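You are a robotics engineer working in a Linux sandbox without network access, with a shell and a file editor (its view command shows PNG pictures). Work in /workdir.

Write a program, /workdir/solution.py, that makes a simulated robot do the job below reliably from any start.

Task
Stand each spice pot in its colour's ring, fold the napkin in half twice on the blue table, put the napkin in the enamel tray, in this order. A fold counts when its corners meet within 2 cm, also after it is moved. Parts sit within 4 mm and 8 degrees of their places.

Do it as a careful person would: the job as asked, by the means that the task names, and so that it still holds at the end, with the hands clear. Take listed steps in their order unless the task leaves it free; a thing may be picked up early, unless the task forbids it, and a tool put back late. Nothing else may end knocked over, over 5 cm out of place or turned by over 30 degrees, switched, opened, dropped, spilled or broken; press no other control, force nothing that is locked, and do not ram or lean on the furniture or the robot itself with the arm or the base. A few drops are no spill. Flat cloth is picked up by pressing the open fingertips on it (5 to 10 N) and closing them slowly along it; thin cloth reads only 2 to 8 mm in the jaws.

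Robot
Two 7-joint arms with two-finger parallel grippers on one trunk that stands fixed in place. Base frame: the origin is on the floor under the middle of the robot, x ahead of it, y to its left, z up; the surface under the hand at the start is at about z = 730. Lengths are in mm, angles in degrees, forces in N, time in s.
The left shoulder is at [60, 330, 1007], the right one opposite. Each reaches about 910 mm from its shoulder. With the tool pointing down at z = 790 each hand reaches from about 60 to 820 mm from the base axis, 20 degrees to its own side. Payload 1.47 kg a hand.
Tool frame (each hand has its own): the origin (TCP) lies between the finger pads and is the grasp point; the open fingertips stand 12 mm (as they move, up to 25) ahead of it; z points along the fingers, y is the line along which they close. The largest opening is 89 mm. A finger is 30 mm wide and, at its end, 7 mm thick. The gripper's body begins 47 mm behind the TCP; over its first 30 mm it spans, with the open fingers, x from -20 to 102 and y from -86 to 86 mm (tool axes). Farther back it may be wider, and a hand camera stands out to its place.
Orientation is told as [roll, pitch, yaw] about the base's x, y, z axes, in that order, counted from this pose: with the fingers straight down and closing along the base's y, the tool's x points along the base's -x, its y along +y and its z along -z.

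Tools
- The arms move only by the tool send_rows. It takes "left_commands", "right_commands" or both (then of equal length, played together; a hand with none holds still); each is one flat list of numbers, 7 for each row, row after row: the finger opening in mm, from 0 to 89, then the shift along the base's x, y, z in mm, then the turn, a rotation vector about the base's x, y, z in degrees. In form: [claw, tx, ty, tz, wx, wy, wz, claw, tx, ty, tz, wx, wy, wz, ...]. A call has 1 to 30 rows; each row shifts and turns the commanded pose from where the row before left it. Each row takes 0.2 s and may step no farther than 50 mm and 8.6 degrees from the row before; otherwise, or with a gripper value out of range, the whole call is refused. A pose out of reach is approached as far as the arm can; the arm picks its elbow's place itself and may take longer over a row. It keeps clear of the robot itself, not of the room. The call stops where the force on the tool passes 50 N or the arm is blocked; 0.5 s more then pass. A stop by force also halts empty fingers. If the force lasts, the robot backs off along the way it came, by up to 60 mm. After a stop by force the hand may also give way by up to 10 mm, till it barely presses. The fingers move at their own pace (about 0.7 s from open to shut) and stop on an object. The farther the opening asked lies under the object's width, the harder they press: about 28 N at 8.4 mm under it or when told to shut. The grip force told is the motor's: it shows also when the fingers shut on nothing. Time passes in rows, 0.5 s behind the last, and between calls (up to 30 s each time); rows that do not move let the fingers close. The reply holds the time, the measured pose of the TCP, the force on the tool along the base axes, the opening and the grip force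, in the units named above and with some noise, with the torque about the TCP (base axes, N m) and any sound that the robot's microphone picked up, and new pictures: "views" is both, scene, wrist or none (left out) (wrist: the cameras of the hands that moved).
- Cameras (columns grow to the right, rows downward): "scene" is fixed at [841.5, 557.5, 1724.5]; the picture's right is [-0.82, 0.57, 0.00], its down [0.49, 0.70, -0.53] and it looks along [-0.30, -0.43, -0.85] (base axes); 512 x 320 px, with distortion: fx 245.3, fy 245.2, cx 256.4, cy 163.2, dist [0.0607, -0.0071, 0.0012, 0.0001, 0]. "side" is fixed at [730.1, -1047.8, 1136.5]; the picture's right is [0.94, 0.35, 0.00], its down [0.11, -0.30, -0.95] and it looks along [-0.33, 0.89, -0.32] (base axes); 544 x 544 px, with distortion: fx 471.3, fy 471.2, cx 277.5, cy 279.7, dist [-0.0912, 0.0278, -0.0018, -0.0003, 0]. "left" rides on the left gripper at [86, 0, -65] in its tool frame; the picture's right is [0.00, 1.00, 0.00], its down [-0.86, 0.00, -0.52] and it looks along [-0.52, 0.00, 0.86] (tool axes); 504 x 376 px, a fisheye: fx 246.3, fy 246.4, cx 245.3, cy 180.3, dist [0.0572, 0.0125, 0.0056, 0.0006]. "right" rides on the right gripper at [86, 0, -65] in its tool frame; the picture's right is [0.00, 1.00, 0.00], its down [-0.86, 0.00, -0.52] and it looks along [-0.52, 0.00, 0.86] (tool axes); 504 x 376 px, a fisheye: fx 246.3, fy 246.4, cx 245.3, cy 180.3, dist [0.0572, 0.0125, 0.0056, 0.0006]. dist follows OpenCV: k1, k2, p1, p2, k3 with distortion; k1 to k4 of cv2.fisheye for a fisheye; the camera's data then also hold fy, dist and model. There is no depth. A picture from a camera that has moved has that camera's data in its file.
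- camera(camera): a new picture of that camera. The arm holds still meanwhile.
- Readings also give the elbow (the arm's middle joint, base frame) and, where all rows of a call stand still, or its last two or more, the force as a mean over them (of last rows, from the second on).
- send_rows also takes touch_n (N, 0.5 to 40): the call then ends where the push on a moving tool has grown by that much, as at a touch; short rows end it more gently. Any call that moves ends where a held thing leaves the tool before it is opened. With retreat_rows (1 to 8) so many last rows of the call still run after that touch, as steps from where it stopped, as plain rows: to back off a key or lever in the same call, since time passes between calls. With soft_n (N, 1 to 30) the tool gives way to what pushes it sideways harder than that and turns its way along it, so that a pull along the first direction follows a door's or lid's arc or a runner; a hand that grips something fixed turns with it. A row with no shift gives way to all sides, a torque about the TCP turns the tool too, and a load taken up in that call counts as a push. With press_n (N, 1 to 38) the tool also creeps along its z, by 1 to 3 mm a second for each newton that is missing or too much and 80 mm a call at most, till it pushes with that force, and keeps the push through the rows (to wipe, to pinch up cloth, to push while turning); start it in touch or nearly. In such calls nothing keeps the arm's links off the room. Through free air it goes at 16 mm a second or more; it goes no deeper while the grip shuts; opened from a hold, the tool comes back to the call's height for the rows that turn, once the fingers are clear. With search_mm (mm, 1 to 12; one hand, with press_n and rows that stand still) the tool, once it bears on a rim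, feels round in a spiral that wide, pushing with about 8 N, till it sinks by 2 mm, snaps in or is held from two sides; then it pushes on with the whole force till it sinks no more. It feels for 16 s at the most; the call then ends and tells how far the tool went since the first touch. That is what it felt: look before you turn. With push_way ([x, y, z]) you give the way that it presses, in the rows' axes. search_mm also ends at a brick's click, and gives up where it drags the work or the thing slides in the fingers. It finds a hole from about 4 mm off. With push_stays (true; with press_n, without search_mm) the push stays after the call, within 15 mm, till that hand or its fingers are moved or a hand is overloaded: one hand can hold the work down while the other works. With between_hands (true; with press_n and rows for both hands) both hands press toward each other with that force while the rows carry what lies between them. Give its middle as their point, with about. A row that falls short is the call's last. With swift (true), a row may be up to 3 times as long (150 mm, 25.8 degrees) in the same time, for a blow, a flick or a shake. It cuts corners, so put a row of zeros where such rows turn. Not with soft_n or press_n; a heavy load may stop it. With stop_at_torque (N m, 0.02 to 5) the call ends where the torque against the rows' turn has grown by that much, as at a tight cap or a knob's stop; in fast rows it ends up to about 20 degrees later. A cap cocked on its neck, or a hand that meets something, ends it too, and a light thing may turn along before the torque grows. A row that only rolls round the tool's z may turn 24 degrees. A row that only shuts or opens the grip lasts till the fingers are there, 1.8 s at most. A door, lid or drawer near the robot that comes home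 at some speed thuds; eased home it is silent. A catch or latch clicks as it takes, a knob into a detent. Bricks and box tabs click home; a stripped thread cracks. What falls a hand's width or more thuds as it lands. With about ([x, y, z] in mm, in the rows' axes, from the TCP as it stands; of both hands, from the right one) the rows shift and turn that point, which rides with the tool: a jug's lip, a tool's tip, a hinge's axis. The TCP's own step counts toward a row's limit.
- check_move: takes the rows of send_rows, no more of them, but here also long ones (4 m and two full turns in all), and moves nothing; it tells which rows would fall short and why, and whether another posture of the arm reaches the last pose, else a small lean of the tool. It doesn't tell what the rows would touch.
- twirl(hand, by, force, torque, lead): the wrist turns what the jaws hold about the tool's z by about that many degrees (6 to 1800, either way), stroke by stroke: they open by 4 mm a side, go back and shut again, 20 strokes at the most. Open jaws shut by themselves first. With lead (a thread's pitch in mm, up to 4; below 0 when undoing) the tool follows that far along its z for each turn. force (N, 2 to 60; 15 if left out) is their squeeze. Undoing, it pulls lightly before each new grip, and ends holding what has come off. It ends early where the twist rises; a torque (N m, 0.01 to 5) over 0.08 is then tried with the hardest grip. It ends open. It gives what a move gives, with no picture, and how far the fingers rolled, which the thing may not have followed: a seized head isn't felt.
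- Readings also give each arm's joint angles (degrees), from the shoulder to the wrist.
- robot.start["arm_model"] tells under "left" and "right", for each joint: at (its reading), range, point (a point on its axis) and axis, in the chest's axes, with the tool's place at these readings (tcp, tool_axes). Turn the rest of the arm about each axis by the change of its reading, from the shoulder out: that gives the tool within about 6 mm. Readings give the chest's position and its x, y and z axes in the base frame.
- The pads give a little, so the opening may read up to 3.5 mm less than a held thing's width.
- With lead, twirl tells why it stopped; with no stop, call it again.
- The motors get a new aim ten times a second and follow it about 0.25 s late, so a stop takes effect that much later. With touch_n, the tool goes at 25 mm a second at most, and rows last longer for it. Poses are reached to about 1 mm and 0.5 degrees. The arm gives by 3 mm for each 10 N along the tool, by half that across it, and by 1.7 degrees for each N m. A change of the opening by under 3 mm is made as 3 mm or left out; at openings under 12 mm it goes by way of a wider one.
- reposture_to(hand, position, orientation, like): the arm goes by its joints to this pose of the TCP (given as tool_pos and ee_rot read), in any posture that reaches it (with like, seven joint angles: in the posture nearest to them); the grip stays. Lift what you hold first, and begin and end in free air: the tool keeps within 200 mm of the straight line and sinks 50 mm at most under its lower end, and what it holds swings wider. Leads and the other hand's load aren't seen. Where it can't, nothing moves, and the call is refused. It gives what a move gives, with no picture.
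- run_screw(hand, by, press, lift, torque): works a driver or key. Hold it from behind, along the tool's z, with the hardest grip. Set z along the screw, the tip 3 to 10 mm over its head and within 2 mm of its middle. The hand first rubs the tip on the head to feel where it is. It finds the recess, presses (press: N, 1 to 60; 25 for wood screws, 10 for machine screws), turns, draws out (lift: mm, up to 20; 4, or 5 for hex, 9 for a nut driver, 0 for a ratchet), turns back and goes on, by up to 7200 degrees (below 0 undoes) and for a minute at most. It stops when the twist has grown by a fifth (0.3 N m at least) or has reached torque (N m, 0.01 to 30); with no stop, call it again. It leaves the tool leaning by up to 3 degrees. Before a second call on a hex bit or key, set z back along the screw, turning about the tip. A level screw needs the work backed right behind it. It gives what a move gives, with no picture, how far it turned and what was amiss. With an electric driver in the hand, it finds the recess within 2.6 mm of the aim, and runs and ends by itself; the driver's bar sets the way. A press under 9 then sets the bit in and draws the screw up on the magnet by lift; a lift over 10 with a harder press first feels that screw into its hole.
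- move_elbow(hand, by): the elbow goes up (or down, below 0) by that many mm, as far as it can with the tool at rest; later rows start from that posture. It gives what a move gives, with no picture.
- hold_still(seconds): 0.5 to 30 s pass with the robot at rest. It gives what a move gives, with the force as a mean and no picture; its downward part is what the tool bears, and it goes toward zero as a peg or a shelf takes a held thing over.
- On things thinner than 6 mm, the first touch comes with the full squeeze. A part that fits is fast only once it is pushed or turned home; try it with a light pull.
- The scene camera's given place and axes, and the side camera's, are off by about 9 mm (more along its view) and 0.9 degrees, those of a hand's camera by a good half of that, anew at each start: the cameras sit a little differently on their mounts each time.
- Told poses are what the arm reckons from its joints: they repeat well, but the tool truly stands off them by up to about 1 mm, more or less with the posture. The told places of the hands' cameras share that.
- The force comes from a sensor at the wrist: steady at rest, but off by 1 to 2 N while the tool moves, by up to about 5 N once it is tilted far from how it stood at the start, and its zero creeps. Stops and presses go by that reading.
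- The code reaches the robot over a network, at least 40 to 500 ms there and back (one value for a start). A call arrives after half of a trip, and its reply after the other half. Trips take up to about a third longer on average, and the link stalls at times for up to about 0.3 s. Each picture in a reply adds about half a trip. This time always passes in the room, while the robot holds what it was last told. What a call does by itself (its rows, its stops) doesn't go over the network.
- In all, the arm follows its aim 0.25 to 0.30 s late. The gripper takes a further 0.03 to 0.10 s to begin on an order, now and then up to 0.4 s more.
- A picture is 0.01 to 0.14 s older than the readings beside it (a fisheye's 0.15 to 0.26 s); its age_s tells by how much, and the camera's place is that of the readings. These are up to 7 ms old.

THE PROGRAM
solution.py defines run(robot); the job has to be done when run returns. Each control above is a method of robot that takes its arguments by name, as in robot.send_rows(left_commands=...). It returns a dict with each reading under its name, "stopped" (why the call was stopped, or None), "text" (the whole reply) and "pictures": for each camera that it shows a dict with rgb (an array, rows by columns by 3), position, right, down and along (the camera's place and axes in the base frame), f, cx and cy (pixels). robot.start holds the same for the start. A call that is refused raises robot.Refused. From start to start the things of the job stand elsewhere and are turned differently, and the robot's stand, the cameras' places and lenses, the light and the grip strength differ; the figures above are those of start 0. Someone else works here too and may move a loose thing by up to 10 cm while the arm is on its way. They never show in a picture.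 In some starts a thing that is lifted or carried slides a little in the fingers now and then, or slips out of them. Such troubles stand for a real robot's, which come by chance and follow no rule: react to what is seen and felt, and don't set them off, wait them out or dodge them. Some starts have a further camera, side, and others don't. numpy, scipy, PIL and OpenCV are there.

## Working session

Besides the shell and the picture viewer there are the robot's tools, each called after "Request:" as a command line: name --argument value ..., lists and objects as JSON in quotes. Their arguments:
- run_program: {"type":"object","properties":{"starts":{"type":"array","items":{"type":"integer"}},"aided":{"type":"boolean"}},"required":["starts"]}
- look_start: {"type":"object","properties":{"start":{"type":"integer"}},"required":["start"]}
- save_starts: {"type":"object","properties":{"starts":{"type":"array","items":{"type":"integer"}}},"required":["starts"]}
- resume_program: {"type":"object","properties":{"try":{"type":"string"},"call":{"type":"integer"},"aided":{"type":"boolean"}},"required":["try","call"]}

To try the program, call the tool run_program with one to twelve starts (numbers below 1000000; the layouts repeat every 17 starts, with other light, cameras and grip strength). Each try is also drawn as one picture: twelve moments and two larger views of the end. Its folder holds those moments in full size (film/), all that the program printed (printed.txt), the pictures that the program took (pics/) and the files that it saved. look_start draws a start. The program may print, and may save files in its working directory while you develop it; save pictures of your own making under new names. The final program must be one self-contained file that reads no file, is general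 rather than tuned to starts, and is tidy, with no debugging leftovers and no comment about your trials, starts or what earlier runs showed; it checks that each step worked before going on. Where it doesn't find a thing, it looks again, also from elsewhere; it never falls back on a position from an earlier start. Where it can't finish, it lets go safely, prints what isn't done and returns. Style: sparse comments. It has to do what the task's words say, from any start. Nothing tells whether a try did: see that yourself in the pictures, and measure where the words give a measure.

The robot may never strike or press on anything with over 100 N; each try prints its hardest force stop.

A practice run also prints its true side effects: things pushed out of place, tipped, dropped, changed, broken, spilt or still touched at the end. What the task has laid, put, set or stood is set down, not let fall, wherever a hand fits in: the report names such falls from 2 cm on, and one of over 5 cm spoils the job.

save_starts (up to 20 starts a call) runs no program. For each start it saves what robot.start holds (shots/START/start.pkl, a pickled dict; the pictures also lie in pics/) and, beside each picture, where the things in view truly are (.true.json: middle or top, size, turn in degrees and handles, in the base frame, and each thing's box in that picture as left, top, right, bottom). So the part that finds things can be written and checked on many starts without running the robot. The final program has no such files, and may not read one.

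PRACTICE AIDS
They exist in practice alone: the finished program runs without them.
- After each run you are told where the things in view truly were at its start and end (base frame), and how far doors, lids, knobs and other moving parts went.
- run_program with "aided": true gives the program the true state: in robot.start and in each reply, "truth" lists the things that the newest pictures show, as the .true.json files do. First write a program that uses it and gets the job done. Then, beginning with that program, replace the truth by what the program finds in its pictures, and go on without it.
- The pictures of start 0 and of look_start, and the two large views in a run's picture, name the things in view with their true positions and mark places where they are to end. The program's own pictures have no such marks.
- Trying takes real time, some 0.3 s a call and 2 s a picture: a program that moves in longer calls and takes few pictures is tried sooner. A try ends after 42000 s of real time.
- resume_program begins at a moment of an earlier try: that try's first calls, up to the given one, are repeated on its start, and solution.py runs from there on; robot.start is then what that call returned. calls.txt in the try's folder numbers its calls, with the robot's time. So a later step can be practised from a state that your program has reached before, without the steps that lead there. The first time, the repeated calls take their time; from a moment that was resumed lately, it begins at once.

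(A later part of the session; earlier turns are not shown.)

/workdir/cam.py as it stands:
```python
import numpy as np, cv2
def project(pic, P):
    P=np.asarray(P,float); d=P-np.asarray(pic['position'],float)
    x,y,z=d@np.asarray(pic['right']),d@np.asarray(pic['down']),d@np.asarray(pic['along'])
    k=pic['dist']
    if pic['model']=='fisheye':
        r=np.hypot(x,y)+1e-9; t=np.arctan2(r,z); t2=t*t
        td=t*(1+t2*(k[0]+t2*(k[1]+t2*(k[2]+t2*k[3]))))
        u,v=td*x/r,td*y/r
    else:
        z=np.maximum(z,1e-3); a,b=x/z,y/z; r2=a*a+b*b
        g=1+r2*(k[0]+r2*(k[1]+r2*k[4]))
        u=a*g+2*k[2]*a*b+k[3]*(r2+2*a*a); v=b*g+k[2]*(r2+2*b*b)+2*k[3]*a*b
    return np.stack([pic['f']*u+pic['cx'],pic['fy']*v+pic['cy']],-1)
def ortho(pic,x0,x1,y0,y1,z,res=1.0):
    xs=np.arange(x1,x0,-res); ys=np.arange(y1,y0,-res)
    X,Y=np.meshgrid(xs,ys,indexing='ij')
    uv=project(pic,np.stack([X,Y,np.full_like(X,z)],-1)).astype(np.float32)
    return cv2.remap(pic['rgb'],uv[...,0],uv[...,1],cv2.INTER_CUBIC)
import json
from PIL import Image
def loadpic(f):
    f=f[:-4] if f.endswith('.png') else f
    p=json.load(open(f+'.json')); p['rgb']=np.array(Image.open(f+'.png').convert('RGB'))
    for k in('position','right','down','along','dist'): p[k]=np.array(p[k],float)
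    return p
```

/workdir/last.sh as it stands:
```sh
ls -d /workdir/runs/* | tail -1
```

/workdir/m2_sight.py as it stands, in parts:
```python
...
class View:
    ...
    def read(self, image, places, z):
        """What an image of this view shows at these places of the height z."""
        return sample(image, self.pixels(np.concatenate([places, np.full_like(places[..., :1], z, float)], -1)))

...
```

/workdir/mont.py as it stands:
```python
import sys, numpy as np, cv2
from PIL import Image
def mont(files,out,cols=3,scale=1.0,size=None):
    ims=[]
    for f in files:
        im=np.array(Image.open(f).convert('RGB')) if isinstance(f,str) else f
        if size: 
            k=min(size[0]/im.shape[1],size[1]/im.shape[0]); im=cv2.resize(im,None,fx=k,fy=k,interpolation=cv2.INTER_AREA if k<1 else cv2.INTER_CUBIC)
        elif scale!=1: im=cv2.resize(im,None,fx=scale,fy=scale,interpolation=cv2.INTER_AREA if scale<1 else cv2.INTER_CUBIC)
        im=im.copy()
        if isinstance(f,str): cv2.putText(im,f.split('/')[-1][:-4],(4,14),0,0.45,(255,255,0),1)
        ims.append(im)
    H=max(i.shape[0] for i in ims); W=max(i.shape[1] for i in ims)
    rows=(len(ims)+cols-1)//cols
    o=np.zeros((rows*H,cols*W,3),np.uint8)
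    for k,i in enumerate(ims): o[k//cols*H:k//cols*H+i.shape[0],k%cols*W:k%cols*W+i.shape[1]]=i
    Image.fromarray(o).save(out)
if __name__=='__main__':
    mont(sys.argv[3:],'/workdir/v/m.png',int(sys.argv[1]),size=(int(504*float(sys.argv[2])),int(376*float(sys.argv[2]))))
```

```bash
cd /workdir && cat cloth_driver.py spy.py om.py; sed -n '/see_half/,/quartered/p' runs/116_start703/log.txt | cut -c1-220; ls runs/116_start703 | head -30
```

```text
import sys,os,traceback; sys.path.insert(0,'/workdir')
import spy
from spy import *
def watch(S,force):
    P=[(0,3),(1,3),(2,3)]
    def after(name,pairs):
        f=getattr(Linen,name)
        def g(*a,**k):
            try: return f(*a,**k)
            finally: S.offs(pairs,name) if pairs else S.nap()
        setattr(Linen,name,g)
    after('see_napkin',None); after('spread',[(1,0),(2,3)]); after('square_up',[(1,0),(2,3)]); after('see_half',[(1,0),(2,3)]); after('quartered',P); after('return_tray',P)
    q=Linen.quartered
    def qq(s,n,k):
        r=q(s,n,k)
        if k in force: force.remove(k); return False
        return r
    Linen.quartered=qq
def run(robot):
    S=Spy(robot); n=int(os.getcwd().split('start')[-1]); watch(S,{5:[FAR_RIGHT],6:[NEAR_RIGHT]}.get(n//100,[]))
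    if n<1000: Spices.stand_pots=Spices.check=lambda s:None
    try: spy.run(S)
    except Exception: print('   ## Error',traceback.format_exc())
import sys,time,glob,json,numpy as np
src=''.join(open(f).read()+'\n\n' for f in sorted(glob.glob('/workdir/m[0-9]_*.py')))
exec(compile(src,'lib','exec'))
np.set_printoptions(precision=1,suppress=True,linewidth=200)
class Spy:
    def __init__(s,robot,path='log.txt'):
        s.r=robot; s.start=robot.start; s.Refused=robot.Refused; s.T={}; s.take(robot.start); sys.stdout=open(path,'w',buffering=1); s.n=0; s.t0=time.time(); s.k=0; s.watch=False; s.joints=False
    def take(s,r):
        for t in r.get('truth',[]): s.T[t['name']]=t
    def __getattr__(s,name):
        f=getattr(s.r,name)
        def call(**kw):
            t=time.time(); s.n+=1
            if s.watch and name=='send_rows': kw['views']='scene'
            try: r=f(**kw)
            except s.Refused as e: print(s.n,name,'REFUSED',str(e)[:200]); raise
            s.take(r)
            if r.get('pictures') and s.T and kw.get('views')!='scene':
                s.k+=1; import pickle; pickle.dump({'pics':r['pictures'],'truth':dict(s.T),'n':s.n},open(f'shot{s.k:03d}.pkl','wb'))
            if 'left_tool_pos' in r:
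                hs=[h for h in('left','right') if h+'_commands' in kw or kw.get('hand')==h]
                o=' '.join(f'{k}={v}' for k,v in kw.items() if k in('press_n','touch_n','search_mm'))
                print(s.n,name[:4],o,f"{time.time()-t:.0f}s t{r['t']:.0f}",(r['stopped'] or '')[:60],*[f"|{h[0]} {np.round(r[h+'_tool_pos']).astype(int)} y{r[h+'_ee_rot'][2]:.0f} F{np.round(r[h+'_contact_force']).astype(int)} gap{r[h+'_finger_gap']} g{r[h+'_gripper_force']:.0f}"+(f" T{np.round(np.array(r[h+'_wrist_torque'])*1000).astype(int)}" if 'press_n' in kw else '')+(f" q{np.round(r[h+'_joint angles']).astype(int)} e{r[h+'_elbow'][1]:.0f}" if name!='send_rows' or s.joints else '') for h in hs])
                for l in r['text'].split('\n'):
                    if not l.startswith(('stopped in','t:','left_','right_','chest','left joints','right joints')): print('     >',l[:200])
                if s.watch and name=='send_rows': print('      W',np.array(s.T['napkin']['own_corners']).astype(int).tolist())
            else: print(s.n,name,kw)
            return r
        return call
    def nap(s,tag=''):
        t=s.T['napkin']; C=np.array(t['own_corners']); D=np.linalg.norm(C[:,None]-C,axis=2)
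        print('   NAP',tag,f'#{s.n}',C.astype(int).tolist(),t['lies_open'],t['top_z'],'d',[int(D[a,b]) for a,b in((0,1),(1,2),(2,3),(3,0),(0,2),(1,3))]); return C
    def offs(s,pairs,tag=''):
        C=np.array(s.T['napkin']['own_corners']); print('   ## offs',tag,f'#{s.n}',[(C[a]-C[b]).round().astype(int).tolist() for a,b in pairs],'max',round(np.linalg.norm(C[:,None]-C,axis=2).max()))
def variant(vs):
    k=int(open('/workdir/q.txt').read()); open('/workdir/q.txt','w').write(str(k+1)); v=vs[k%len(vs)]; print('   ## variant',v); return v
def shot(g,c,z=1060):
    g.rest('right'); g.rise(['left']); g.grip(['left'],88); a=0 if c[0]<480 else 130
    if not g.swing('left',at(np.array(c)+way(a)*150,z),facing(a)): print('   ## look failed')
    return g.robot.camera(camera='left')['pictures']['left']
def ttray(S):
    t=S.T['linen tray']; return Tray(t['top'][:2],t['yaw']-360*(t['yaw']>90))
# om.py half px cols run:n[,n] ...
import sys,glob,pickle,cv2,numpy as np
from mont import mont
from cam import ortho
half=float(sys.argv[1]); px=int(sys.argv[2]); cols=int(sys.argv[3]); ims=[]
for a in sys.argv[4:]:
    r,ns=a.split(':'); ns=[int(n) for n in ns.split(',')]
    for f in sorted(glob.glob(f'runs/{r}/shot*.pkl')):
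        d=pickle.load(open(f,'rb')); T=d['truth']
        if d['n'] not in ns: continue
        for h,p in d['pics'].items():
            if h not in('left','right'): continue
            C=np.array(T['napkin']['own_corners']); c=np.array(T['napkin']['centre'])
            im=ortho(p,c[0]-half,c[0]+half,c[1]-half,c[1]+half,732,2*half/px).copy()
            for i,q in enumerate(C):
                u=(int((c[1]+half-q[1])*px/2/half),int((c[0]+half-q[0])*px/2/half)); cv2.circle(im,u,2,(0,255,0),-1); cv2.putText(im,str(i),(u[0]+3,u[1]),0,0.4,(0,255,0),1)
            cv2.putText(im,f"{r} #{d['n']}",(5,15),0,0.5,(255,255,0),1); ims.append(im)
mont(ims,'v/m.png',cols)
   ## offs see_half #132 [[5, -15, 1], [1, -3, 0]] max 345
133 repo  7s t281  |l [436 194 896] y-178 F[1 0 0] gap88.4 g0 q[-82  30 106 136 -34  58  49] e455
134 repo  9s t286  |r [ 294 -100  895] y2 F[1 0 0] gap50.3 g0 q[  45  -22    0  152    0   51 -137] e-375
135 send  6s t289  |l [436 194 863] y-178 F[1 0 0] gap55.3 g0 |r [294 189 863] y2 F[0 0 0] gap55.3 g0
136 send  8s t292  |l [436 195 758] y-178 F[1 0 0] gap55.3 g0 |r [294 191 758] y2 F[0 0 0] gap55.3 g0
137 send press_n=9 12s t293  |l [436 195 753] y-178 F[-3  1 12] gap56.4 g3 T[120 160  50] |r [294 192 752] y2 F[-1 -2  8] gap55.9 g2 T[-90  50   0]
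138 send press_n=9 34s t297  |l [439 170 760] y-178 F[ 2 -1  9] gap1.5 g28 T[-90 100 -10] |r [296 170 756] y2 F[ 0  1 10] gap6.5 g4 T[-30  50   0]
139 send  27s t300  |l [437 171 763] y-178 F[1 0 0] gap1.5 g28 |r [294 166 756] y2 F[1 0 2] gap1.5 g28
140 send  18s t303  |l [438 137 810] y-178 F[1 0 0] gap1.5 g28 |r [296 131 809] y2 F[0 0 0] gap1.5 g27
141 send  26s t306  |l [430 -81 766] y-178 F[0 0 0] gap1.5 g28 |r [288 -85 767] y2 F[0 0 0] gap1.5 g28
142 camera {'camera': 'left'}
   ## lag [ 443.6 -128. ] [11.5 47.6] [ 1.5 27.6] 23
143 send  36s t312  |l [ 432 -104  766] y-178 F[1 0 0] gap1.5 g28 |r [ 289 -109  766] y2 F[1 0 1] gap1.5 g28
144 camera {'camera': 'left'}
   ## lag [ 443.9 -127.5] [10.7 24.4] [0.7 3.6] -6
145 send  12s t314  |l [ 433 -115  765] y-178 F[1 0 0] gap23.6 g0 |r [ 290 -121  764] y2 F[0 0 0] gap23.6 g0
146 send  12s t318  |l [431 -78 762] y-178 F[1 0 0] gap23.6 g0 |r [288 -82 762] y2 F[0 0 0] gap23.6 g0
147 send press_n=8 12s t320  |l [431 -78 758] y-178 F[-1  2  9] gap23.6 g0 T[ 40 160  10] |r [289 -81 757] y2 F[-2 -1 10] gap24.0 g0 T[10 10 10]
148 send press_n=8 35s t324  |l [ 433 -105  748] y-178 F[1 2 8] gap78.9 g4 T[350 110 -10] |r [ 291 -107  748] y2 F[0 1 8] gap76.0 g3 T[370  20  50]
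149 send  12s t326 stopped in row 3 (right hand): the held thing left the tool; |l [ 431 -104  814] y-178 F[0 0 0] gap77.5 g0 |r [ 289 -110  815] y2 F[1 0 0] gap77.5 g0
150 send  1s t327  |r [ 289 -110  881] y2 F[0 0 0] gap77.5 g0
151 repo  5s t333  |r [ 330 -400 1000] y90 F[0 0 0] gap77.5 g0 q[-16 -40   1 146   1  74  75] e-289
152 send  1s t334  |l [ 431 -104  881] y-178 F[1 0 0] gap77.5 g0
153 send  2s t335  |l [ 431 -104  881] y-178 F[1 0 0] gap87.6 g0
154 send  1s t337  |l [ 431 -104  889] y-178 F[1 0 0] gap87.6 g0
155 repo  4s t339  |l [294 -76 905] y180 F[1 0 0] gap87.6 g0 q[ 57   0   8 130 -20  45  78] e282
156 camera {'camera': 'left'}
   ## napkin (np.float64(0.25), np.True_, [[267, 16], [449, 31], [448, -130], [279, -149]])
   NAP  #156 [[355, -26, 733], [453, -121, 733], [447, -131, 732], [447, -125, 731]] 0.26 772.0 d [136, 11, 6, 135, 139, 7]
   ## quarter [182.4 160.5 170.  165.6]
   ## parting [30.1  8.4] 16
   ## offs quartered #156 [[-92, 99, 2], [6, 4, 2], [0, -6, 1]] max 140
calls.txt
film
film.png
log.txt
pics
printed.txt
shot001.pkl
shot002.pkl
shot003.pkl
shot004.pkl
shot005.pkl
shot006.pkl
shot007.pkl
shot008.pkl
shot009.pkl
shot010.pkl
shot011.pkl
shot012.pkl
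shot013.pkl
shot014.pkl
shot015.pkl
shot016.pkl
shot017.pkl
shot018.pkl
shot019.pkl
shot020.pkl
shot021.pkl
shot022.pkl
shot023.pkl
shot024.pkl
```

```bash
cd /workdir && sed -n '/offs see_half/,/offs quartered/p' runs/116_start706/log.txt | cut -c1-220; sed -n '/offs see_half/,/Trouble/p' runs/116_start707/log.txt | cut -c1-220
```

```text
   ## offs see_half #155 [[4, -14, 1], [1, -6, 0]] max 347
156 repo  8s t285  |l [436 318 896] y-178 F[0 0 0] gap88.3 g0 q[-108   32  114  141  -35   59   31] e476
157 repo  8s t290  |r [ 293 -100  895] y2 F[0 0 0] gap50.4 g0 q[  46  -22   -1  151   -1   51 -136] e-375
158 send  6s t293  |l [434 318 863] y-178 F[0 0 0] gap55.2 g0 |r [293 313 862] y2 F[1 0 0] gap55.2 g0
159 send  8s t295  |l [434 318 757] y-178 F[0 0 0] gap55.2 g0 |r [293 315 759] y2 F[0 0 0] gap55.2 g0
160 send press_n=9 9s t296  |l [435 318 753] y-178 F[-4  1 11] gap55.9 g2 T[ 90 110  40] |r [293 316 753] y2 F[ 0 -1  7] gap55.9 g2 T[-250   20    0]
161 send press_n=9 33s t300  |l [435 295 757] y-178 F[-3  1  8] gap1.9 g10 T[-10  60 -30] |r [297 293 757] y2 F[ 2  0 10] gap3.1 g28 T[-40 -70  10]
162 send  17s t302  |l [434 294 760] y-178 F[0 0 0] gap1.6 g9 |r [295 291 757] y2 F[2 0 3] gap3.1 g28
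163 send  10s t303  |l [436 260 810] y-178 F[0 0 0] gap1.6 g10 |r [294 254 807] y2 F[1 0 0] gap3.1 g28
164 send  29s t307  |l [427  42 767] y-178 F[0 0 1] gap1.6 g9 |r [288  38 766] y2 F[ 1 -1  2] gap3.1 g28
165 camera {'camera': 'left'}
   ## lag [446.4  -4.7] [17.6 46.8] [ 7.6 -3.7] 7
166 send  38s t312  |l [434  46 765] y-178 F[0 0 0] gap1.6 g10 |r [293  41 766] y2 F[ 1 -1  2] gap3.1 g28
167 camera {'camera': 'left'}
   ## lag [443.8  -9. ] [ 8.4 55.5] [-1.6 16.4] 7
168 send  36s t317  |l [432  32 767] y-178 F[0 0 0] gap1.6 g9 |r [293  28 766] y2 F[ 1 -1  3] gap3.1 g28
169 camera {'camera': 'left'}
   ## lag [440.3 -11.2] [ 6.6 43.5] [-3.4 -4.8] 3
170 send  34s t323  |l [430  36 766] y-178 F[0 0 0] gap1.6 g9 |r [290  31 766] y2 F[ 1 -1  3] gap3.1 g29
171 camera {'camera': 'left'}
   ## lag [441.1 -11.1] [ 9.6 47.5] [-0.4 -3.2] 6
172 send  10s t324  |l [430  24 764] y-178 F[0 0 0] gap24.0 g0 |r [292  20 765] y2 F[1 0 0] gap24.0 g0
173 send  12s t328  |l [428  62 762] y-178 F[0 0 0] gap24.0 g0 |r [289  57 762] y2 F[0 0 0] gap24.0 g0
174 send press_n=8 9s t329  |l [429  61 758] y-178 F[-1  1  8] gap24.4 g1 T[-20  80 -30] |r [289  58 758] y2 F[ 0 -2  9] gap24.0 g0 T[-60  90   0]
175 send press_n=8 30s t334  |l [431  35 749] y-178 F[0 2 8] gap78.5 g3 T[210  70 -20] |r [291  33 748] y2 F[0 2 9] gap79.2 g3 T[220  60  40]
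176 send  6s t335 stopped in row 3 (left hand): the held thing left the tool;  |l [430  36 818] y-178 F[0 0 0] gap77.5 g0 |r [289  30 815] y2 F[1 0 0] gap77.5 g0
177 send  1s t336  |r [289  29 880] y2 F[1 0 0] gap77.5 g0
178 repo  7s t340  |r [ 330 -400 1000] y90 F[1 0 0] gap77.5 g0 q[-15 -40   1 146   0  74  75] e-290
179 send  2s t341  |l [430  36 880] y-178 F[0 0 1] gap77.5 g0
180 send  2s t343  |l [429  36 880] y-178 F[0 0 0] gap87.6 g0
181 send  1s t343  |l [430  36 890] y-178 F[0 0 0] gap87.6 g0
182 repo  3s t346  |l [292  64 906] y-180 F[1 0 0] gap87.6 g0 q[ 52 -24   2 154 -17  42  66] e387
183 camera {'camera': 'left'}
   ## napkin (np.float64(0.26), np.True_, [[262, 139], [437, 154], [441, -16], [271, -27]])
   NAP  #183 [[434, 57, 734], [442, -13, 733], [444, -15, 731], [443, -8, 731]] 0.28 751.0 d [70, 3, 7, 65, 72, 5]
   ## quarter [176.3 170.6 169.8 166. ]
   ## parting [-5.1  0.7] 9
   ## offs quartered #183 [[-9, 65, 3], [-1, -5, 2], [1, -7, 0]] max 73
   ## offs see_half #146 [[4, -14, 1], [2, -6, 1]] max 346
147 repo  7s t266  |l [437 286 895] y-178 F[1 0 1] gap88.5 g0 q[-101   32  112  140  -35   59   36] e474
148 repo  7s t271  |r [ 295 -100  895] y2 F[0 0 0] gap50.2 g0 q[  46  -22   -2  151   -1   51 -137] e-376
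149 send  6s t274  |l [436 284 862] y-178 F[1 0 1] gap55.1 g0 |r [296 280 862] y2 F[0 0 1] gap54.7 g0
150 send  8s t276  |l [437 285 758] y-178 F[0 0 1] gap55.1 g0 |r [294 281 759] y2 F[0 0 0] gap54.7 g0
151 send press_n=9 9s t277  |l [438 285 753] y-178 F[-1  0  9] gap55.9 g2 T[-20 140 -30] |r [294 282 754] y2 F[-1 -1  7] gap55.9 g2 T[-230  -60  -20]
152 send press_n=9 31s t280  |l [439 261 756] y-178 F[-1  1  9] gap6.1 g2 T[  0 100 -10] |r [297 261 757] y2 F[1 1 9] gap6.1 g2 T[-50 -80   0]
153 send  23s t282  |l [437 261 760] y-178 F[-1  0  1] gap2.7 g21 |r [295 257 757] y2 F[2 0 2] gap6.1 g3
154 send  15s t284  |l [438 226 811] y-178 F[0 0 1] gap2.7 g21 |r [296 221 809] y2 F[0 0 0] gap6.1 g3
155 send  40s t288  |l [432   8 770] y-178 F[-1  0  9] gap2.7 g21 |r [288   5 765] y2 F[0 0 0] gap6.1 g3
156 camera {'camera': 'left'}
   ## lag [446.2 -37.7] [12.7 45.6] [ 2.7 -1.6] 3
157 send  10s t289  |l [431  -2 761] y-179 F[1 0 1] gap24.3 g0 |r [289  -7 765] y1 F[0 0 0] gap23.9 g0
158 send  15s t293  |l [431  33 762] y-179 F[1 0 1] gap24.3 g0 |r [289  31 762] y1 F[0 0 0] gap23.9 g0
159 send press_n=8 9s t294  |l [431  32 758] y-179 F[0 1 8] gap24.3 g0 T[ 70 120 -10] |r [289  33 758] y1 F[-1  0  8] gap24.3 g1 T[ 10  40 -10]
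160 send press_n=8 38s t299  |l [432   5 750] y-179 F[0 2 8] gap77.1 g3 T[ 80 120 -30] |r [291   6 748] y1 F[0 0 7] gap79.4 g2 T[-40 -60   0]
161 send  7s t300 stopped in row 3 (left hand): the held thing left the tool;  |l [431   6 818] y-179 F[0 0 1] gap78.7 g0 |r [290   4 816] y1 F[0 0 0] gap77.5 g0
162 send  1s t301  |r [289   3 879] y1 F[0 0 0] gap77.5 g0
163 repo  5s t306  |r [ 330 -400 1000] y90 F[0 0 0] gap77.5 g0 q[-16 -40   1 146   0  74  75] e-290
164 send  2s t307  |l [431   6 880] y-179 F[0 0 1] gap78.7 g0
165 send  1s t308  |l [431   6 880] y-179 F[0 0 1] gap88.2 g0
166 send  1s t309  |l [432   6 890] y-179 F[1 0 1] gap88.2 g0
167 reposture_to REFUSED it found no way there; nothing moved
   ## napkin None
   NAP  #167 [[446, -43, 737], [435, -48, 732], [445, -41, 732], [443, -35, 731]] 0.26 752.0 d [13, 12, 6, 10, 5, 15]
Trouble the second fold's corners do not meet
```

```bash
cd /workdir && python3 om.py 130 420 3 116_start703:132,142,156 116_start706:155,171,183 && cat wx.py wr.py | head -40
```

```text
import sys,os,cv2,numpy as np
n=int(sys.argv[1]); os.system(f'python3 wr.py {n} 4; python3 vv.py 1 {sys.argv[2] if len(sys.argv)>2 else 150} 560')
w,b=cv2.imread('v/w.png'),cv2.imread('v/m.png'); H=max(len(w),560)
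o=np.zeros((H,w.shape[1]+560,3),np.uint8); o[:len(w),:w.shape[1]]=w; o[:560,w.shape[1]:]=b[:560,:560]; cv2.imwrite('v/x.png',o)
import glob,sys,subprocess,cv2,numpy as np
from mont import mont
from PIL import Image
d=subprocess.check_output('./last.sh',shell=True).decode().strip()
n=int(sys.argv[1]); cols=int(sys.argv[2]) if len(sys.argv)>2 else 4
fs=sorted(glob.glob(d+'/pics/*left.png')+glob.glob(d+'/pics/*right.png'),key=lambda f:(int(f.split('/')[-1].split('_')[0]),f))[-n:]
ims=[]
for f in fs:
    im=np.array(Image.open(f).convert('RGB'))[60:340,105:385].copy(); cv2.putText(im,f.split('/')[-1][:-4],(5,15),0,0.5,(255,255,0),1); ims.append(im)
mont(ims,'v/w.png',cols)
```

View /workdir/v/m.png

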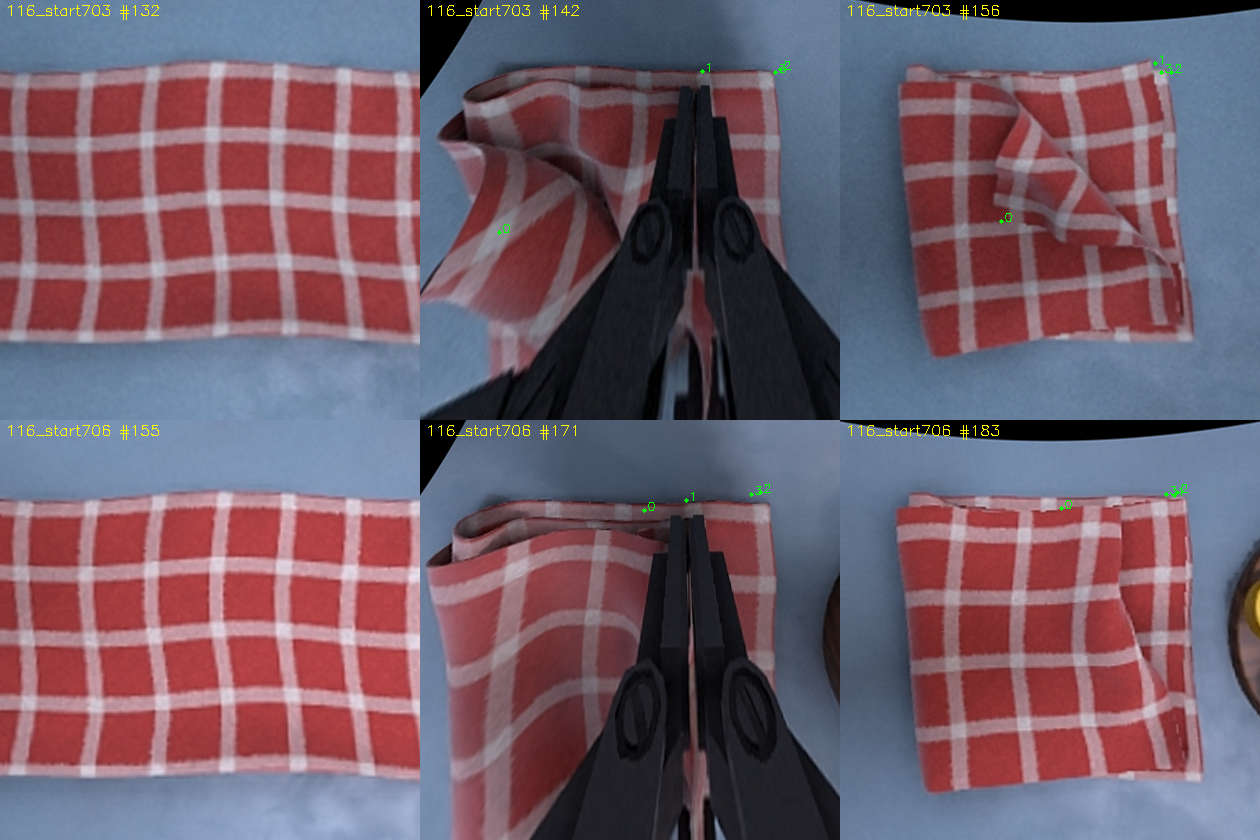

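```bash
cd /workdir && for s in 700 701 702 703 705 706 707 708 709 710 711; do echo -n "$s "; grep -B1 "## variant" runs/116_start$s/log.txt | head -1; done; args=""; for s in 700 701 702 703 705 706 707 708 709 710 711; do n=$(grep -B1 "## variant" runs/116_start$s/log.txt | head -1 | sed 's/.*#\([0-9]*\) .*/\1/'); args="$args 116_start$s:$n"; done; python3 om.py 200 330 4 $args
```

```text
700    NAP  #210 [[476, 254, 731], [430, 211, 754], [424, -83, 731], [429, -79, 731]] 0.51 754.0 d [67, 294, 6, 336, 340, 290]
701    NAP  #202 [[442, 284, 731], [447, 279, 731], [446, 253, 750], [432, -24, 731]] 0.35 768.0 d [7, 32, 278, 308, 36, 303]
702    NAP  #180 [[389, 195, 731], [264, 22, 740], [264, 3, 733], [302, -26, 731]] 0.26 771.0 d [213, 20, 47, 237, 229, 61]
703    NAP  #180 [[329, 159, 731], [432, 145, 741], [442, -106, 731], [444, -98, 731]] 0.47 757.0 d [104, 251, 8, 281, 288, 243]
705    NAP  #229 [[439, 204, 731], [437, 196, 732], [434, -133, 745], [431, -129, 731]] 0.51 747.0 d [8, 329, 14, 333, 337, 325]
706    NAP  #207 [[415, 349, 738], [351, 220, 757], [376, 205, 766], [257, 106, 731]] 0.3 773.0 d [145, 30, 158, 289, 151, 150]
707    NAP  #191 [[429, 317, 733], [391, 198, 736], [375, 163, 757], [279, 100, 731]] 0.29 764.0 d [124, 43, 117, 263, 164, 148]
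708    NAP  #186 [[455, 229, 731], [453, 217, 732], [471, -112, 739], [470, -101, 731]] 0.51 747.0 d [12, 329, 13, 330, 341, 318]
709    NAP  #190 [[520, 148, 742], [332, 96, 733], [337, 84, 733], [393, 30, 732]] 0.26 773.0 d [195, 13, 77, 173, 194, 89]
710    NAP  #196 [[495, 209, 739], [423, 127, 772], [413, 81, 760], [374, 8, 731]] 0.27 772.0 d [114, 48, 87, 234, 153, 135]
711    NAP  #209 [[471, 202, 738], [435, 156, 757], [466, -123, 742], [457, -130, 731]] 0.5 757.0 d [61, 281, 15, 332, 325, 288]
```

View /workdir/v/m.png

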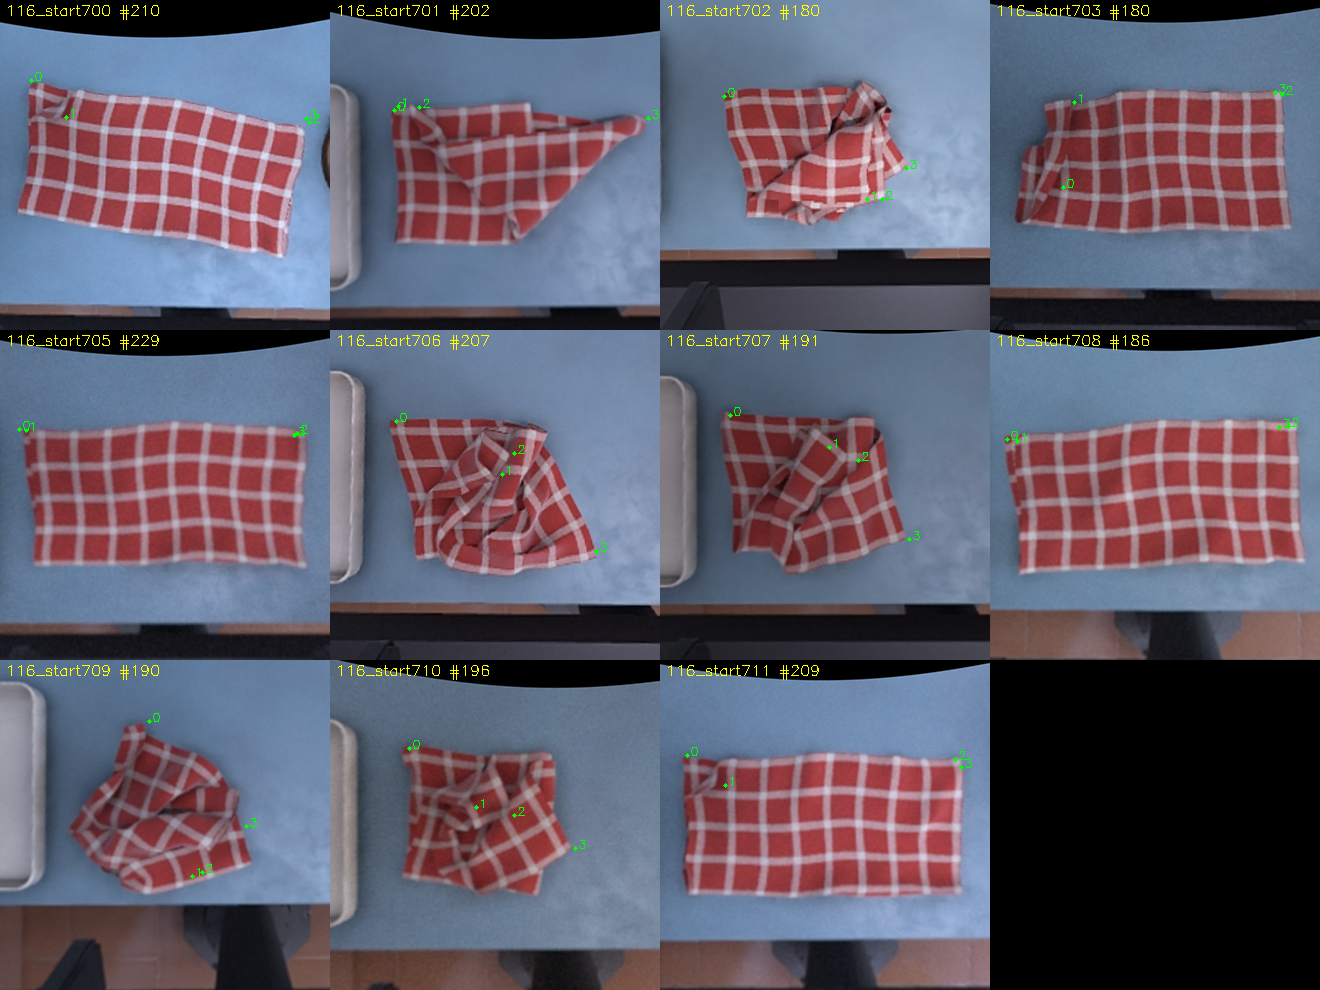

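```bash
cd /workdir && cat > t34.py <<'E'
import glob,re,sys
for d in sorted(glob.glob('runs/1[01]*_start*')):
    try: L=open(d+'/log.txt').read().split('\n')
    except: continue
    for i,l in enumerate(L):
        if 'offs see_half' in l:
            seg=L[i:i+70]; P=[k for k,x in enumerate(seg[:12]) if 'press_n=9' in x]
            q=[x for x in seg if 'offs quartered' in x]
            if len(P)<2 or not q or 'y-17' not in seg[P[0]] and 'y17' not in seg[P[0]] and 'y180' not in seg[P[0]] and 'y-180' not in seg[P[0]]: continue
            def f(x):
                m=re.search(r'\|l \[(.*?)\] y\S+ F\[(.*?)\] gap(\S+) g(\d+)(?: T\[(.*?)\])?',x); return m
            a,b,c=f(seg[P[0]]),f(seg[P[1]]),f(seg[P[1]+1])
            print(d[5:].replace('_start',' '),l.split('[[')[1].split(']')[0].replace(' ',''),'| z',a[1].split()[2],'F',a[2].split()[2],'Tx',a[5].split()[0],'-> z',b[1].split()[2],'gap',b[3],c and c[3],'|',q[0].split('[[')[1].split(']')[0].replace(' ',''),q[0].split('max')[1])
E
python3 t34.py | tail -90
```

```text
112 1003 7,-17,0 | z 753 F 9 Tx 120 -> z 756 gap 5.3 1.7 | -55,98,4  114
112 1003 -1,-341,0 | z 752 F 11 Tx 70 -> z 756 gap 5.6 2.0 | 3,18,3  18
112 1010 6,-15,-1 | z 753 F 10 Tx 60 -> z 756 gap 2.0 2.0 | 14,-2,1  16
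112 1012 -24,6,6 | z 752 F 11 Tx 200 -> z 755 gap 2.8 2.5 | -10,32,15  37
112 1013 6,-12,-5 | z 752 F 12 Tx 30 -> z 756 gap 2.9 2.4 | 28,23,0  45
112 1013 9,-13,1 | z 752 F 12 Tx 30 -> z 756 gap 9.9 9.9 | -4,-12,7  14
113 34 5,-16,-2 | z 753 F 10 Tx -60 -> z 756 gap 3.3 2.4 | -2,-14,1  16
113 35 -36,1,5 | z 752 F 10 Tx 110 -> z 756 gap 1.9 1.9 | -16,-28,0  132
113 36 3,-5,1 | z 753 F 8 Tx 20 -> z 756 gap 4.4 3.7 | -3,5,14  15
113 37 9,-11,-1 | z 752 F 12 Tx 60 -> z 756 gap 3.2 2.8 | -6,-9,4  16
113 38 7,-20,0 | z 752 F 10 Tx -50 -> z 756 gap 2.5 2.5 | 11,4,11  20
113 39 4,-10,0 | z 753 F 11 Tx 10 -> z 756 gap 8.7 8.4 | 1,-2,2  18
113 40 2,-12,1 | z 754 F 9 Tx -100 -> z 757 gap 2.7 2.7 | 8,2,4  9
113 41 0,-15,1 | z 753 F 8 Tx 10 -> z 756 gap 6.6 1.6 | 18,-8,2  20
113 42 5,-17,-1 | z 752 F 12 Tx 170 -> z 756 gap 6.5 1.9 | -1,-7,5  13
113 43 7,-10,2 | z 753 F 9 Tx -20 -> z 756 gap 5.6 2.4 | 5,-3,6  14
113 44 -1,-20,4 | z 753 F 12 Tx 80 -> z 756 gap 2.4 2.4 | 6,5,10  17
113 45 13,-14,-1 | z 753 F 9 Tx -40 -> z 758 gap 6.4 3.2 | 8,-5,2  11
114 522 4,-13,1 | z 753 F 12 Tx 160 -> z 756 gap 2.4 2.4 | -2,-38,5  39
114 522 -8,19,-1 | z 753 F 10 Tx 40 -> z 756 gap 2.7 2.7 | -4,2,0  25
114 523 7,-15,1 | z 752 F 10 Tx 90 -> z 755 gap 4.6 2.3 | 6,-16,5  19
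114 523 -21,27,2 | z 752 F 10 Tx 130 -> z 756 gap 12.5 None | -6,8,-1  45
114 524 6,-18,0 | z 753 F 10 Tx 140 -> z 756 gap 3.6 2.3 | 2,-8,2  10
114 524 -11,17,0 | z 753 F 9 Tx 210 -> z 756 gap 8.1 2.1 | -10,9,0  34
114 524 4,-22,0 | z 753 F 11 Tx 110 -> z 756 gap 6.0 2.1 | 8,2,3  15
114 613 10,-10,1 | z 752 F 12 Tx 150 -> z 756 gap 3.3 3.3 | 8,4,4  16
114 613 7,333,8 | z 752 F 11 Tx 40 -> z 756 gap 5.9 2.4 | 3,-16,0  33
114 627 7,-13,-3 | z 753 F 11 Tx 120 -> z 756 gap 2.4 2.4 | 6,-4,3  8
114 627 4,339,-4 | z 753 F 10 Tx 40 -> z 756 gap 2.7 2.4 | 24,-31,-1  71
114 627 8,-339,1 | z 753 F 11 Tx 80 -> z 756 gap 6.0 2.1 | 29,-46,-9  65
114 627 1,336,0 | z 753 F 8 Tx 140 -> z 757 gap 6.3 2.1 | 15,-44,-1  171
114 627 5,13,0 | z 753 F 9 Tx 20 -> z 756 gap 2.7 2.4 | 10,15,-1  48
114 628 2,-12,-1 | z 752 F 11 Tx 100 -> z 756 gap 2.3 2.3 | 7,-4,3  9
114 628 7,335,-5 | z 753 F 11 Tx 110 -> z 756 gap 2.1 2.1 | 4,-11,4  32
114 628 -12,18,0 | z 752 F 9 Tx 110 -> z 756 gap 2.9 2.9 | 13,-11,-1  24
116 700 5,-16,1 | z 753 F 12 Tx 0 -> z 756 gap 2.9 2.9 | -1,3,15  20
116 701 5,-14,0 | z 753 F 9 Tx 110 -> z 757 gap 4.4 2.3 | 8,10,2  25
116 702 5,-17,-1 | z 752 F 10 Tx 50 -> z 756 gap 5.7 2.1 | -8,-7,2  11
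116 703 5,-15,1 | z 753 F 12 Tx 120 -> z 760 gap 1.5 1.5 | -92,99,2  140
116 705 5,-18,-1 | z 753 F 12 Tx 100 -> z 756 gap 2.0 2.0 | 16,-4,5  17
116 706 4,-14,1 | z 753 F 11 Tx 90 -> z 757 gap 1.9 1.6 | -9,65,3  73
116 708 6,-19,1 | z 753 F 11 Tx 0 -> z 756 gap 2.5 2.5 | 6,-2,2  9
116 709 4,-11,1 | z 753 F 10 Tx 100 -> z 756 gap 6.4 4.5 | 1,1,7  8
116 710 5,-18,-2 | z 753 F 10 Tx 70 -> z 756 gap 2.1 2.1 | -16,-12,4  20
116 711 10,-13,-2 | z 753 F 8 Tx -30 -> z 756 gap 2.9 2.9 | -3,0,5  14
```

```bash
cd /workdir && cat dv.py | head -60; grep -ho "def [a-z_]*" *.bak dv_old.py xp.py exp1.py jog.bak | sort | uniq | awk '{printf "%s ",$2}'; echo; tail -5 runs/115_start2006/calls.txt; ls runs | sed 's/_.*//' | uniq -c | awk '{printf "%s:%s ",$2,$1}'; nproc
```

```text
import sys,time,glob,numpy as np
src=''.join(open(f).read()+'\n\n' for f in sorted(glob.glob('/workdir/m[0-9]_*.py')))
exec(compile(src,'lib','exec'))
np.set_printoptions(precision=1,suppress=True,linewidth=200)
class Spy:
    """logs every call"""
    def __init__(s,robot,path='log.txt'):
        s.r=robot; s.start=robot.start; s.Refused=robot.Refused; s.T={}; s.take(robot.start); sys.stdout=open(path,'w',buffering=1); s.n=0
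    def take(s,r):
        for t in r.get('truth',[]): s.T[t['name']]=t
    def __getattr__(s,name):
        f=getattr(s.r,name)
        def call(**kw):
            t=time.time(); s.n+=1
            try: r=f(**kw)
            except s.Refused as e: print(s.n,name,'REFUSED',str(e)[:200]); raise
            s.take(r)
            if 'left_tool_pos' in r:
                hs=[h for h in('left','right') if h+'_commands' in kw or kw.get('hand')==h]
                o=' '.join(f'{k}={v}' for k,v in kw.items() if k in('press_n','touch_n','search_mm'))
                print(s.n,name[:4],o,f"{time.time()-t:.0f}s t{r['t']:.0f}",(r['stopped'] or '')[:60],*[f"|{h[0]} {np.round(r[h+'_tool_pos']).astype(int)} y{r[h+'_ee_rot'][2]:.0f} F{np.round(r[h+'_contact_force']).astype(int)} gap{r[h+'_finger_gap']} g{r[h+'_gripper_force']:.0f}"+(f" q{np.round(r[h+'_joint angles']).astype(int)}" if name!='send_rows' else '') for h in hs])
                for l in r['text'].split('\n'):
                    if not l.startswith(('stopped in','t:','left_','right_','chest','left joints','right joints')): print('     >',l[:200])
            return r
        return call
    def nap(s,tag=''):
        t=s.T['napkin']; C=np.array(t['own_corners']); D=np.linalg.norm(C[:,None]-C,axis=2)
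        print('   NAP',tag,C.astype(int).tolist(),t['lies_open'],t['top_z'],'d01,12,23,30,02,13',[int(D[a,b]) for a,b in((0,1),(1,2),(2,3),(3,0),(0,2),(1,3))]); return C

A2={'left':0,'right':180}
LAY=[(673,318),(484,248),(524,129),(632,366),(493,372),(681,411),(566,313),(682,400),(590,306),(666,388),(452,312),(529,266),(659,418),(521,295),(693,186),(638,304),(527,278)]
def variant(vs):
    import os
    k=int(open('/workdir/q.txt').read()); open('/workdir/q.txt','w').write(str(k+1)); v=vs[k%len(vs)]; print('   ## variant',v); return v
def half(g): return norm(g.place('left')-g.place('right'))/2
def stretch(g,n=25,f=1.5):
    u=unit(g.place('left')-g.place('right'))*4
    g.rows({h:[[0,*(SIDE[h]*u),0,0,0]]*n for h in HANDS},touch_n=f); print('   span',round(2*half(g))); return half(g)-2
def look(g,h,c,a=0,z=1040):
    g.swing(h,at(np.array(c)+way(a)*150,z),facing(a)); r=g.robot.camera(camera=h); return r['pictures'][h]
def table(S):
    t=S.T['blue table']['top']; return t[0]-430,t[1]
def tray(S):
    t=S.T['linen tray']; return np.array(t['top'][:2]),t['yaw']
def layout(S): return int(np.argmin([norm(tray(S)[0]-p) for p in LAY]))
def place2(g,G,z=860):
    for h,(p,a,_) in G.items():
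        if not g.swing(h,at(p,z),facing(a)): print('   ## swing failed',h)
def away(g,h='right'): g.swing(h,[380,SIDE[h]*420,1000],facing(SIDE[h]*90))
def tpose(c,a,z): return at(np.array(c)-116.5*way(a),z),facing(a+90)
def take_tray(g,c,a):
    assert g.swing('left',*tpose(c,a,880))
    assert g.move({'left':[(*tpose(c,a,800),24),tpose(c,a,768)]},step=30)
    g.grip(['left'],0)
def drop_tray(g):
    g.grip(['left'],24); g.go('left',g.place('left')+[0,0,80])
def held(g,hs=HANDS):
    for h in hs: assert 0.6<g.gap(h)<16,(h,g.gap(h))
def unpinch(g,U,c=36,force=5,rate=6.,lift=60,z=731):
    g.move({h:[(at(g.place(h),z+25+1),)] for h in U})
 __getattr__ __init__ abreast across align arc at away axes best_edge both call cam_for carry check close corner_grips corners covers crease cs cycle double drag_in drop_edge drop_tray edge extreme facing find_napkin find_tray fingertips flat fold fold_again fold_and_put_away fold_once force forward from_tray gap go grip half handle hands_to heading held hold holds hover inset insist inward iron jog joints land_edge lay lay_again lay_alone lay_fold lay_half layout let_go level lift_out line line_up linen look middle mounts move nap norm note nudge offs on_table over parting pin pinch place points pose posture press push_stand put_in quartered raise_edge reach_of_tips reaches rel return_tray rim rows run scoop see see_half see_hems see_lag see_napkin see_stack see_tip see_tray set_down settle_tray shortfall shot sides slack slide slide_tray smooth smooth_edge span spread square_up squeeze stack stretch stripes stroke stroke_out survey sweep_edge swing table take take_tray tauten toward tpose travel tray turn turn_back turn_edge two unit unpinch way wrap 
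783 1754.8 s reposture_to
784 1755.2 s camera
785 1758.0 s reposture_to
786 1758.5 s camera
787 1760.6 s reposture_to
002:1 003:1 004:1 005:1 006:1 007:1 008:1 009:1 010:1 011:1 012:1 013:1 014:1 015:1 016:1 017:1 018:1 019:1 020:1 021:1 022:1 023:1 024:1 025:1 026:1 027:1 028:4 029:1 030:2 031:2 032:4 033:1 034:2 035:1 036:1 037:1 038:1 039:1 040:1 041:1 042:1 043:1 044:1 045:1 046:1 047:1 048:1 049:4 050:1 051:1 052:1 053:1 054:1 055:1 056:1 057:1 058:1 059:1 060:1 061:1 062:1 063:1 064:1 065:1 066:1 067:1 068:1 069:4 070:6 071:1 072:1 073:1 074:1 075:1 076:12 077:2 078:1 079:12 080:4 081:8 082:2 083:1 084:1 085:4 086:1 087:1 088:1 089:1 090:1 091:1 092:1 093:4 094:1 095:1 096:1 097:1 098:1 099:4 100:1 101:1 102:1 103:4 104:1 105:1 106:1 107:1 108:1 109:1 110:1 111:6 112:4 113:12 114:6 115:12 116:12 2
```

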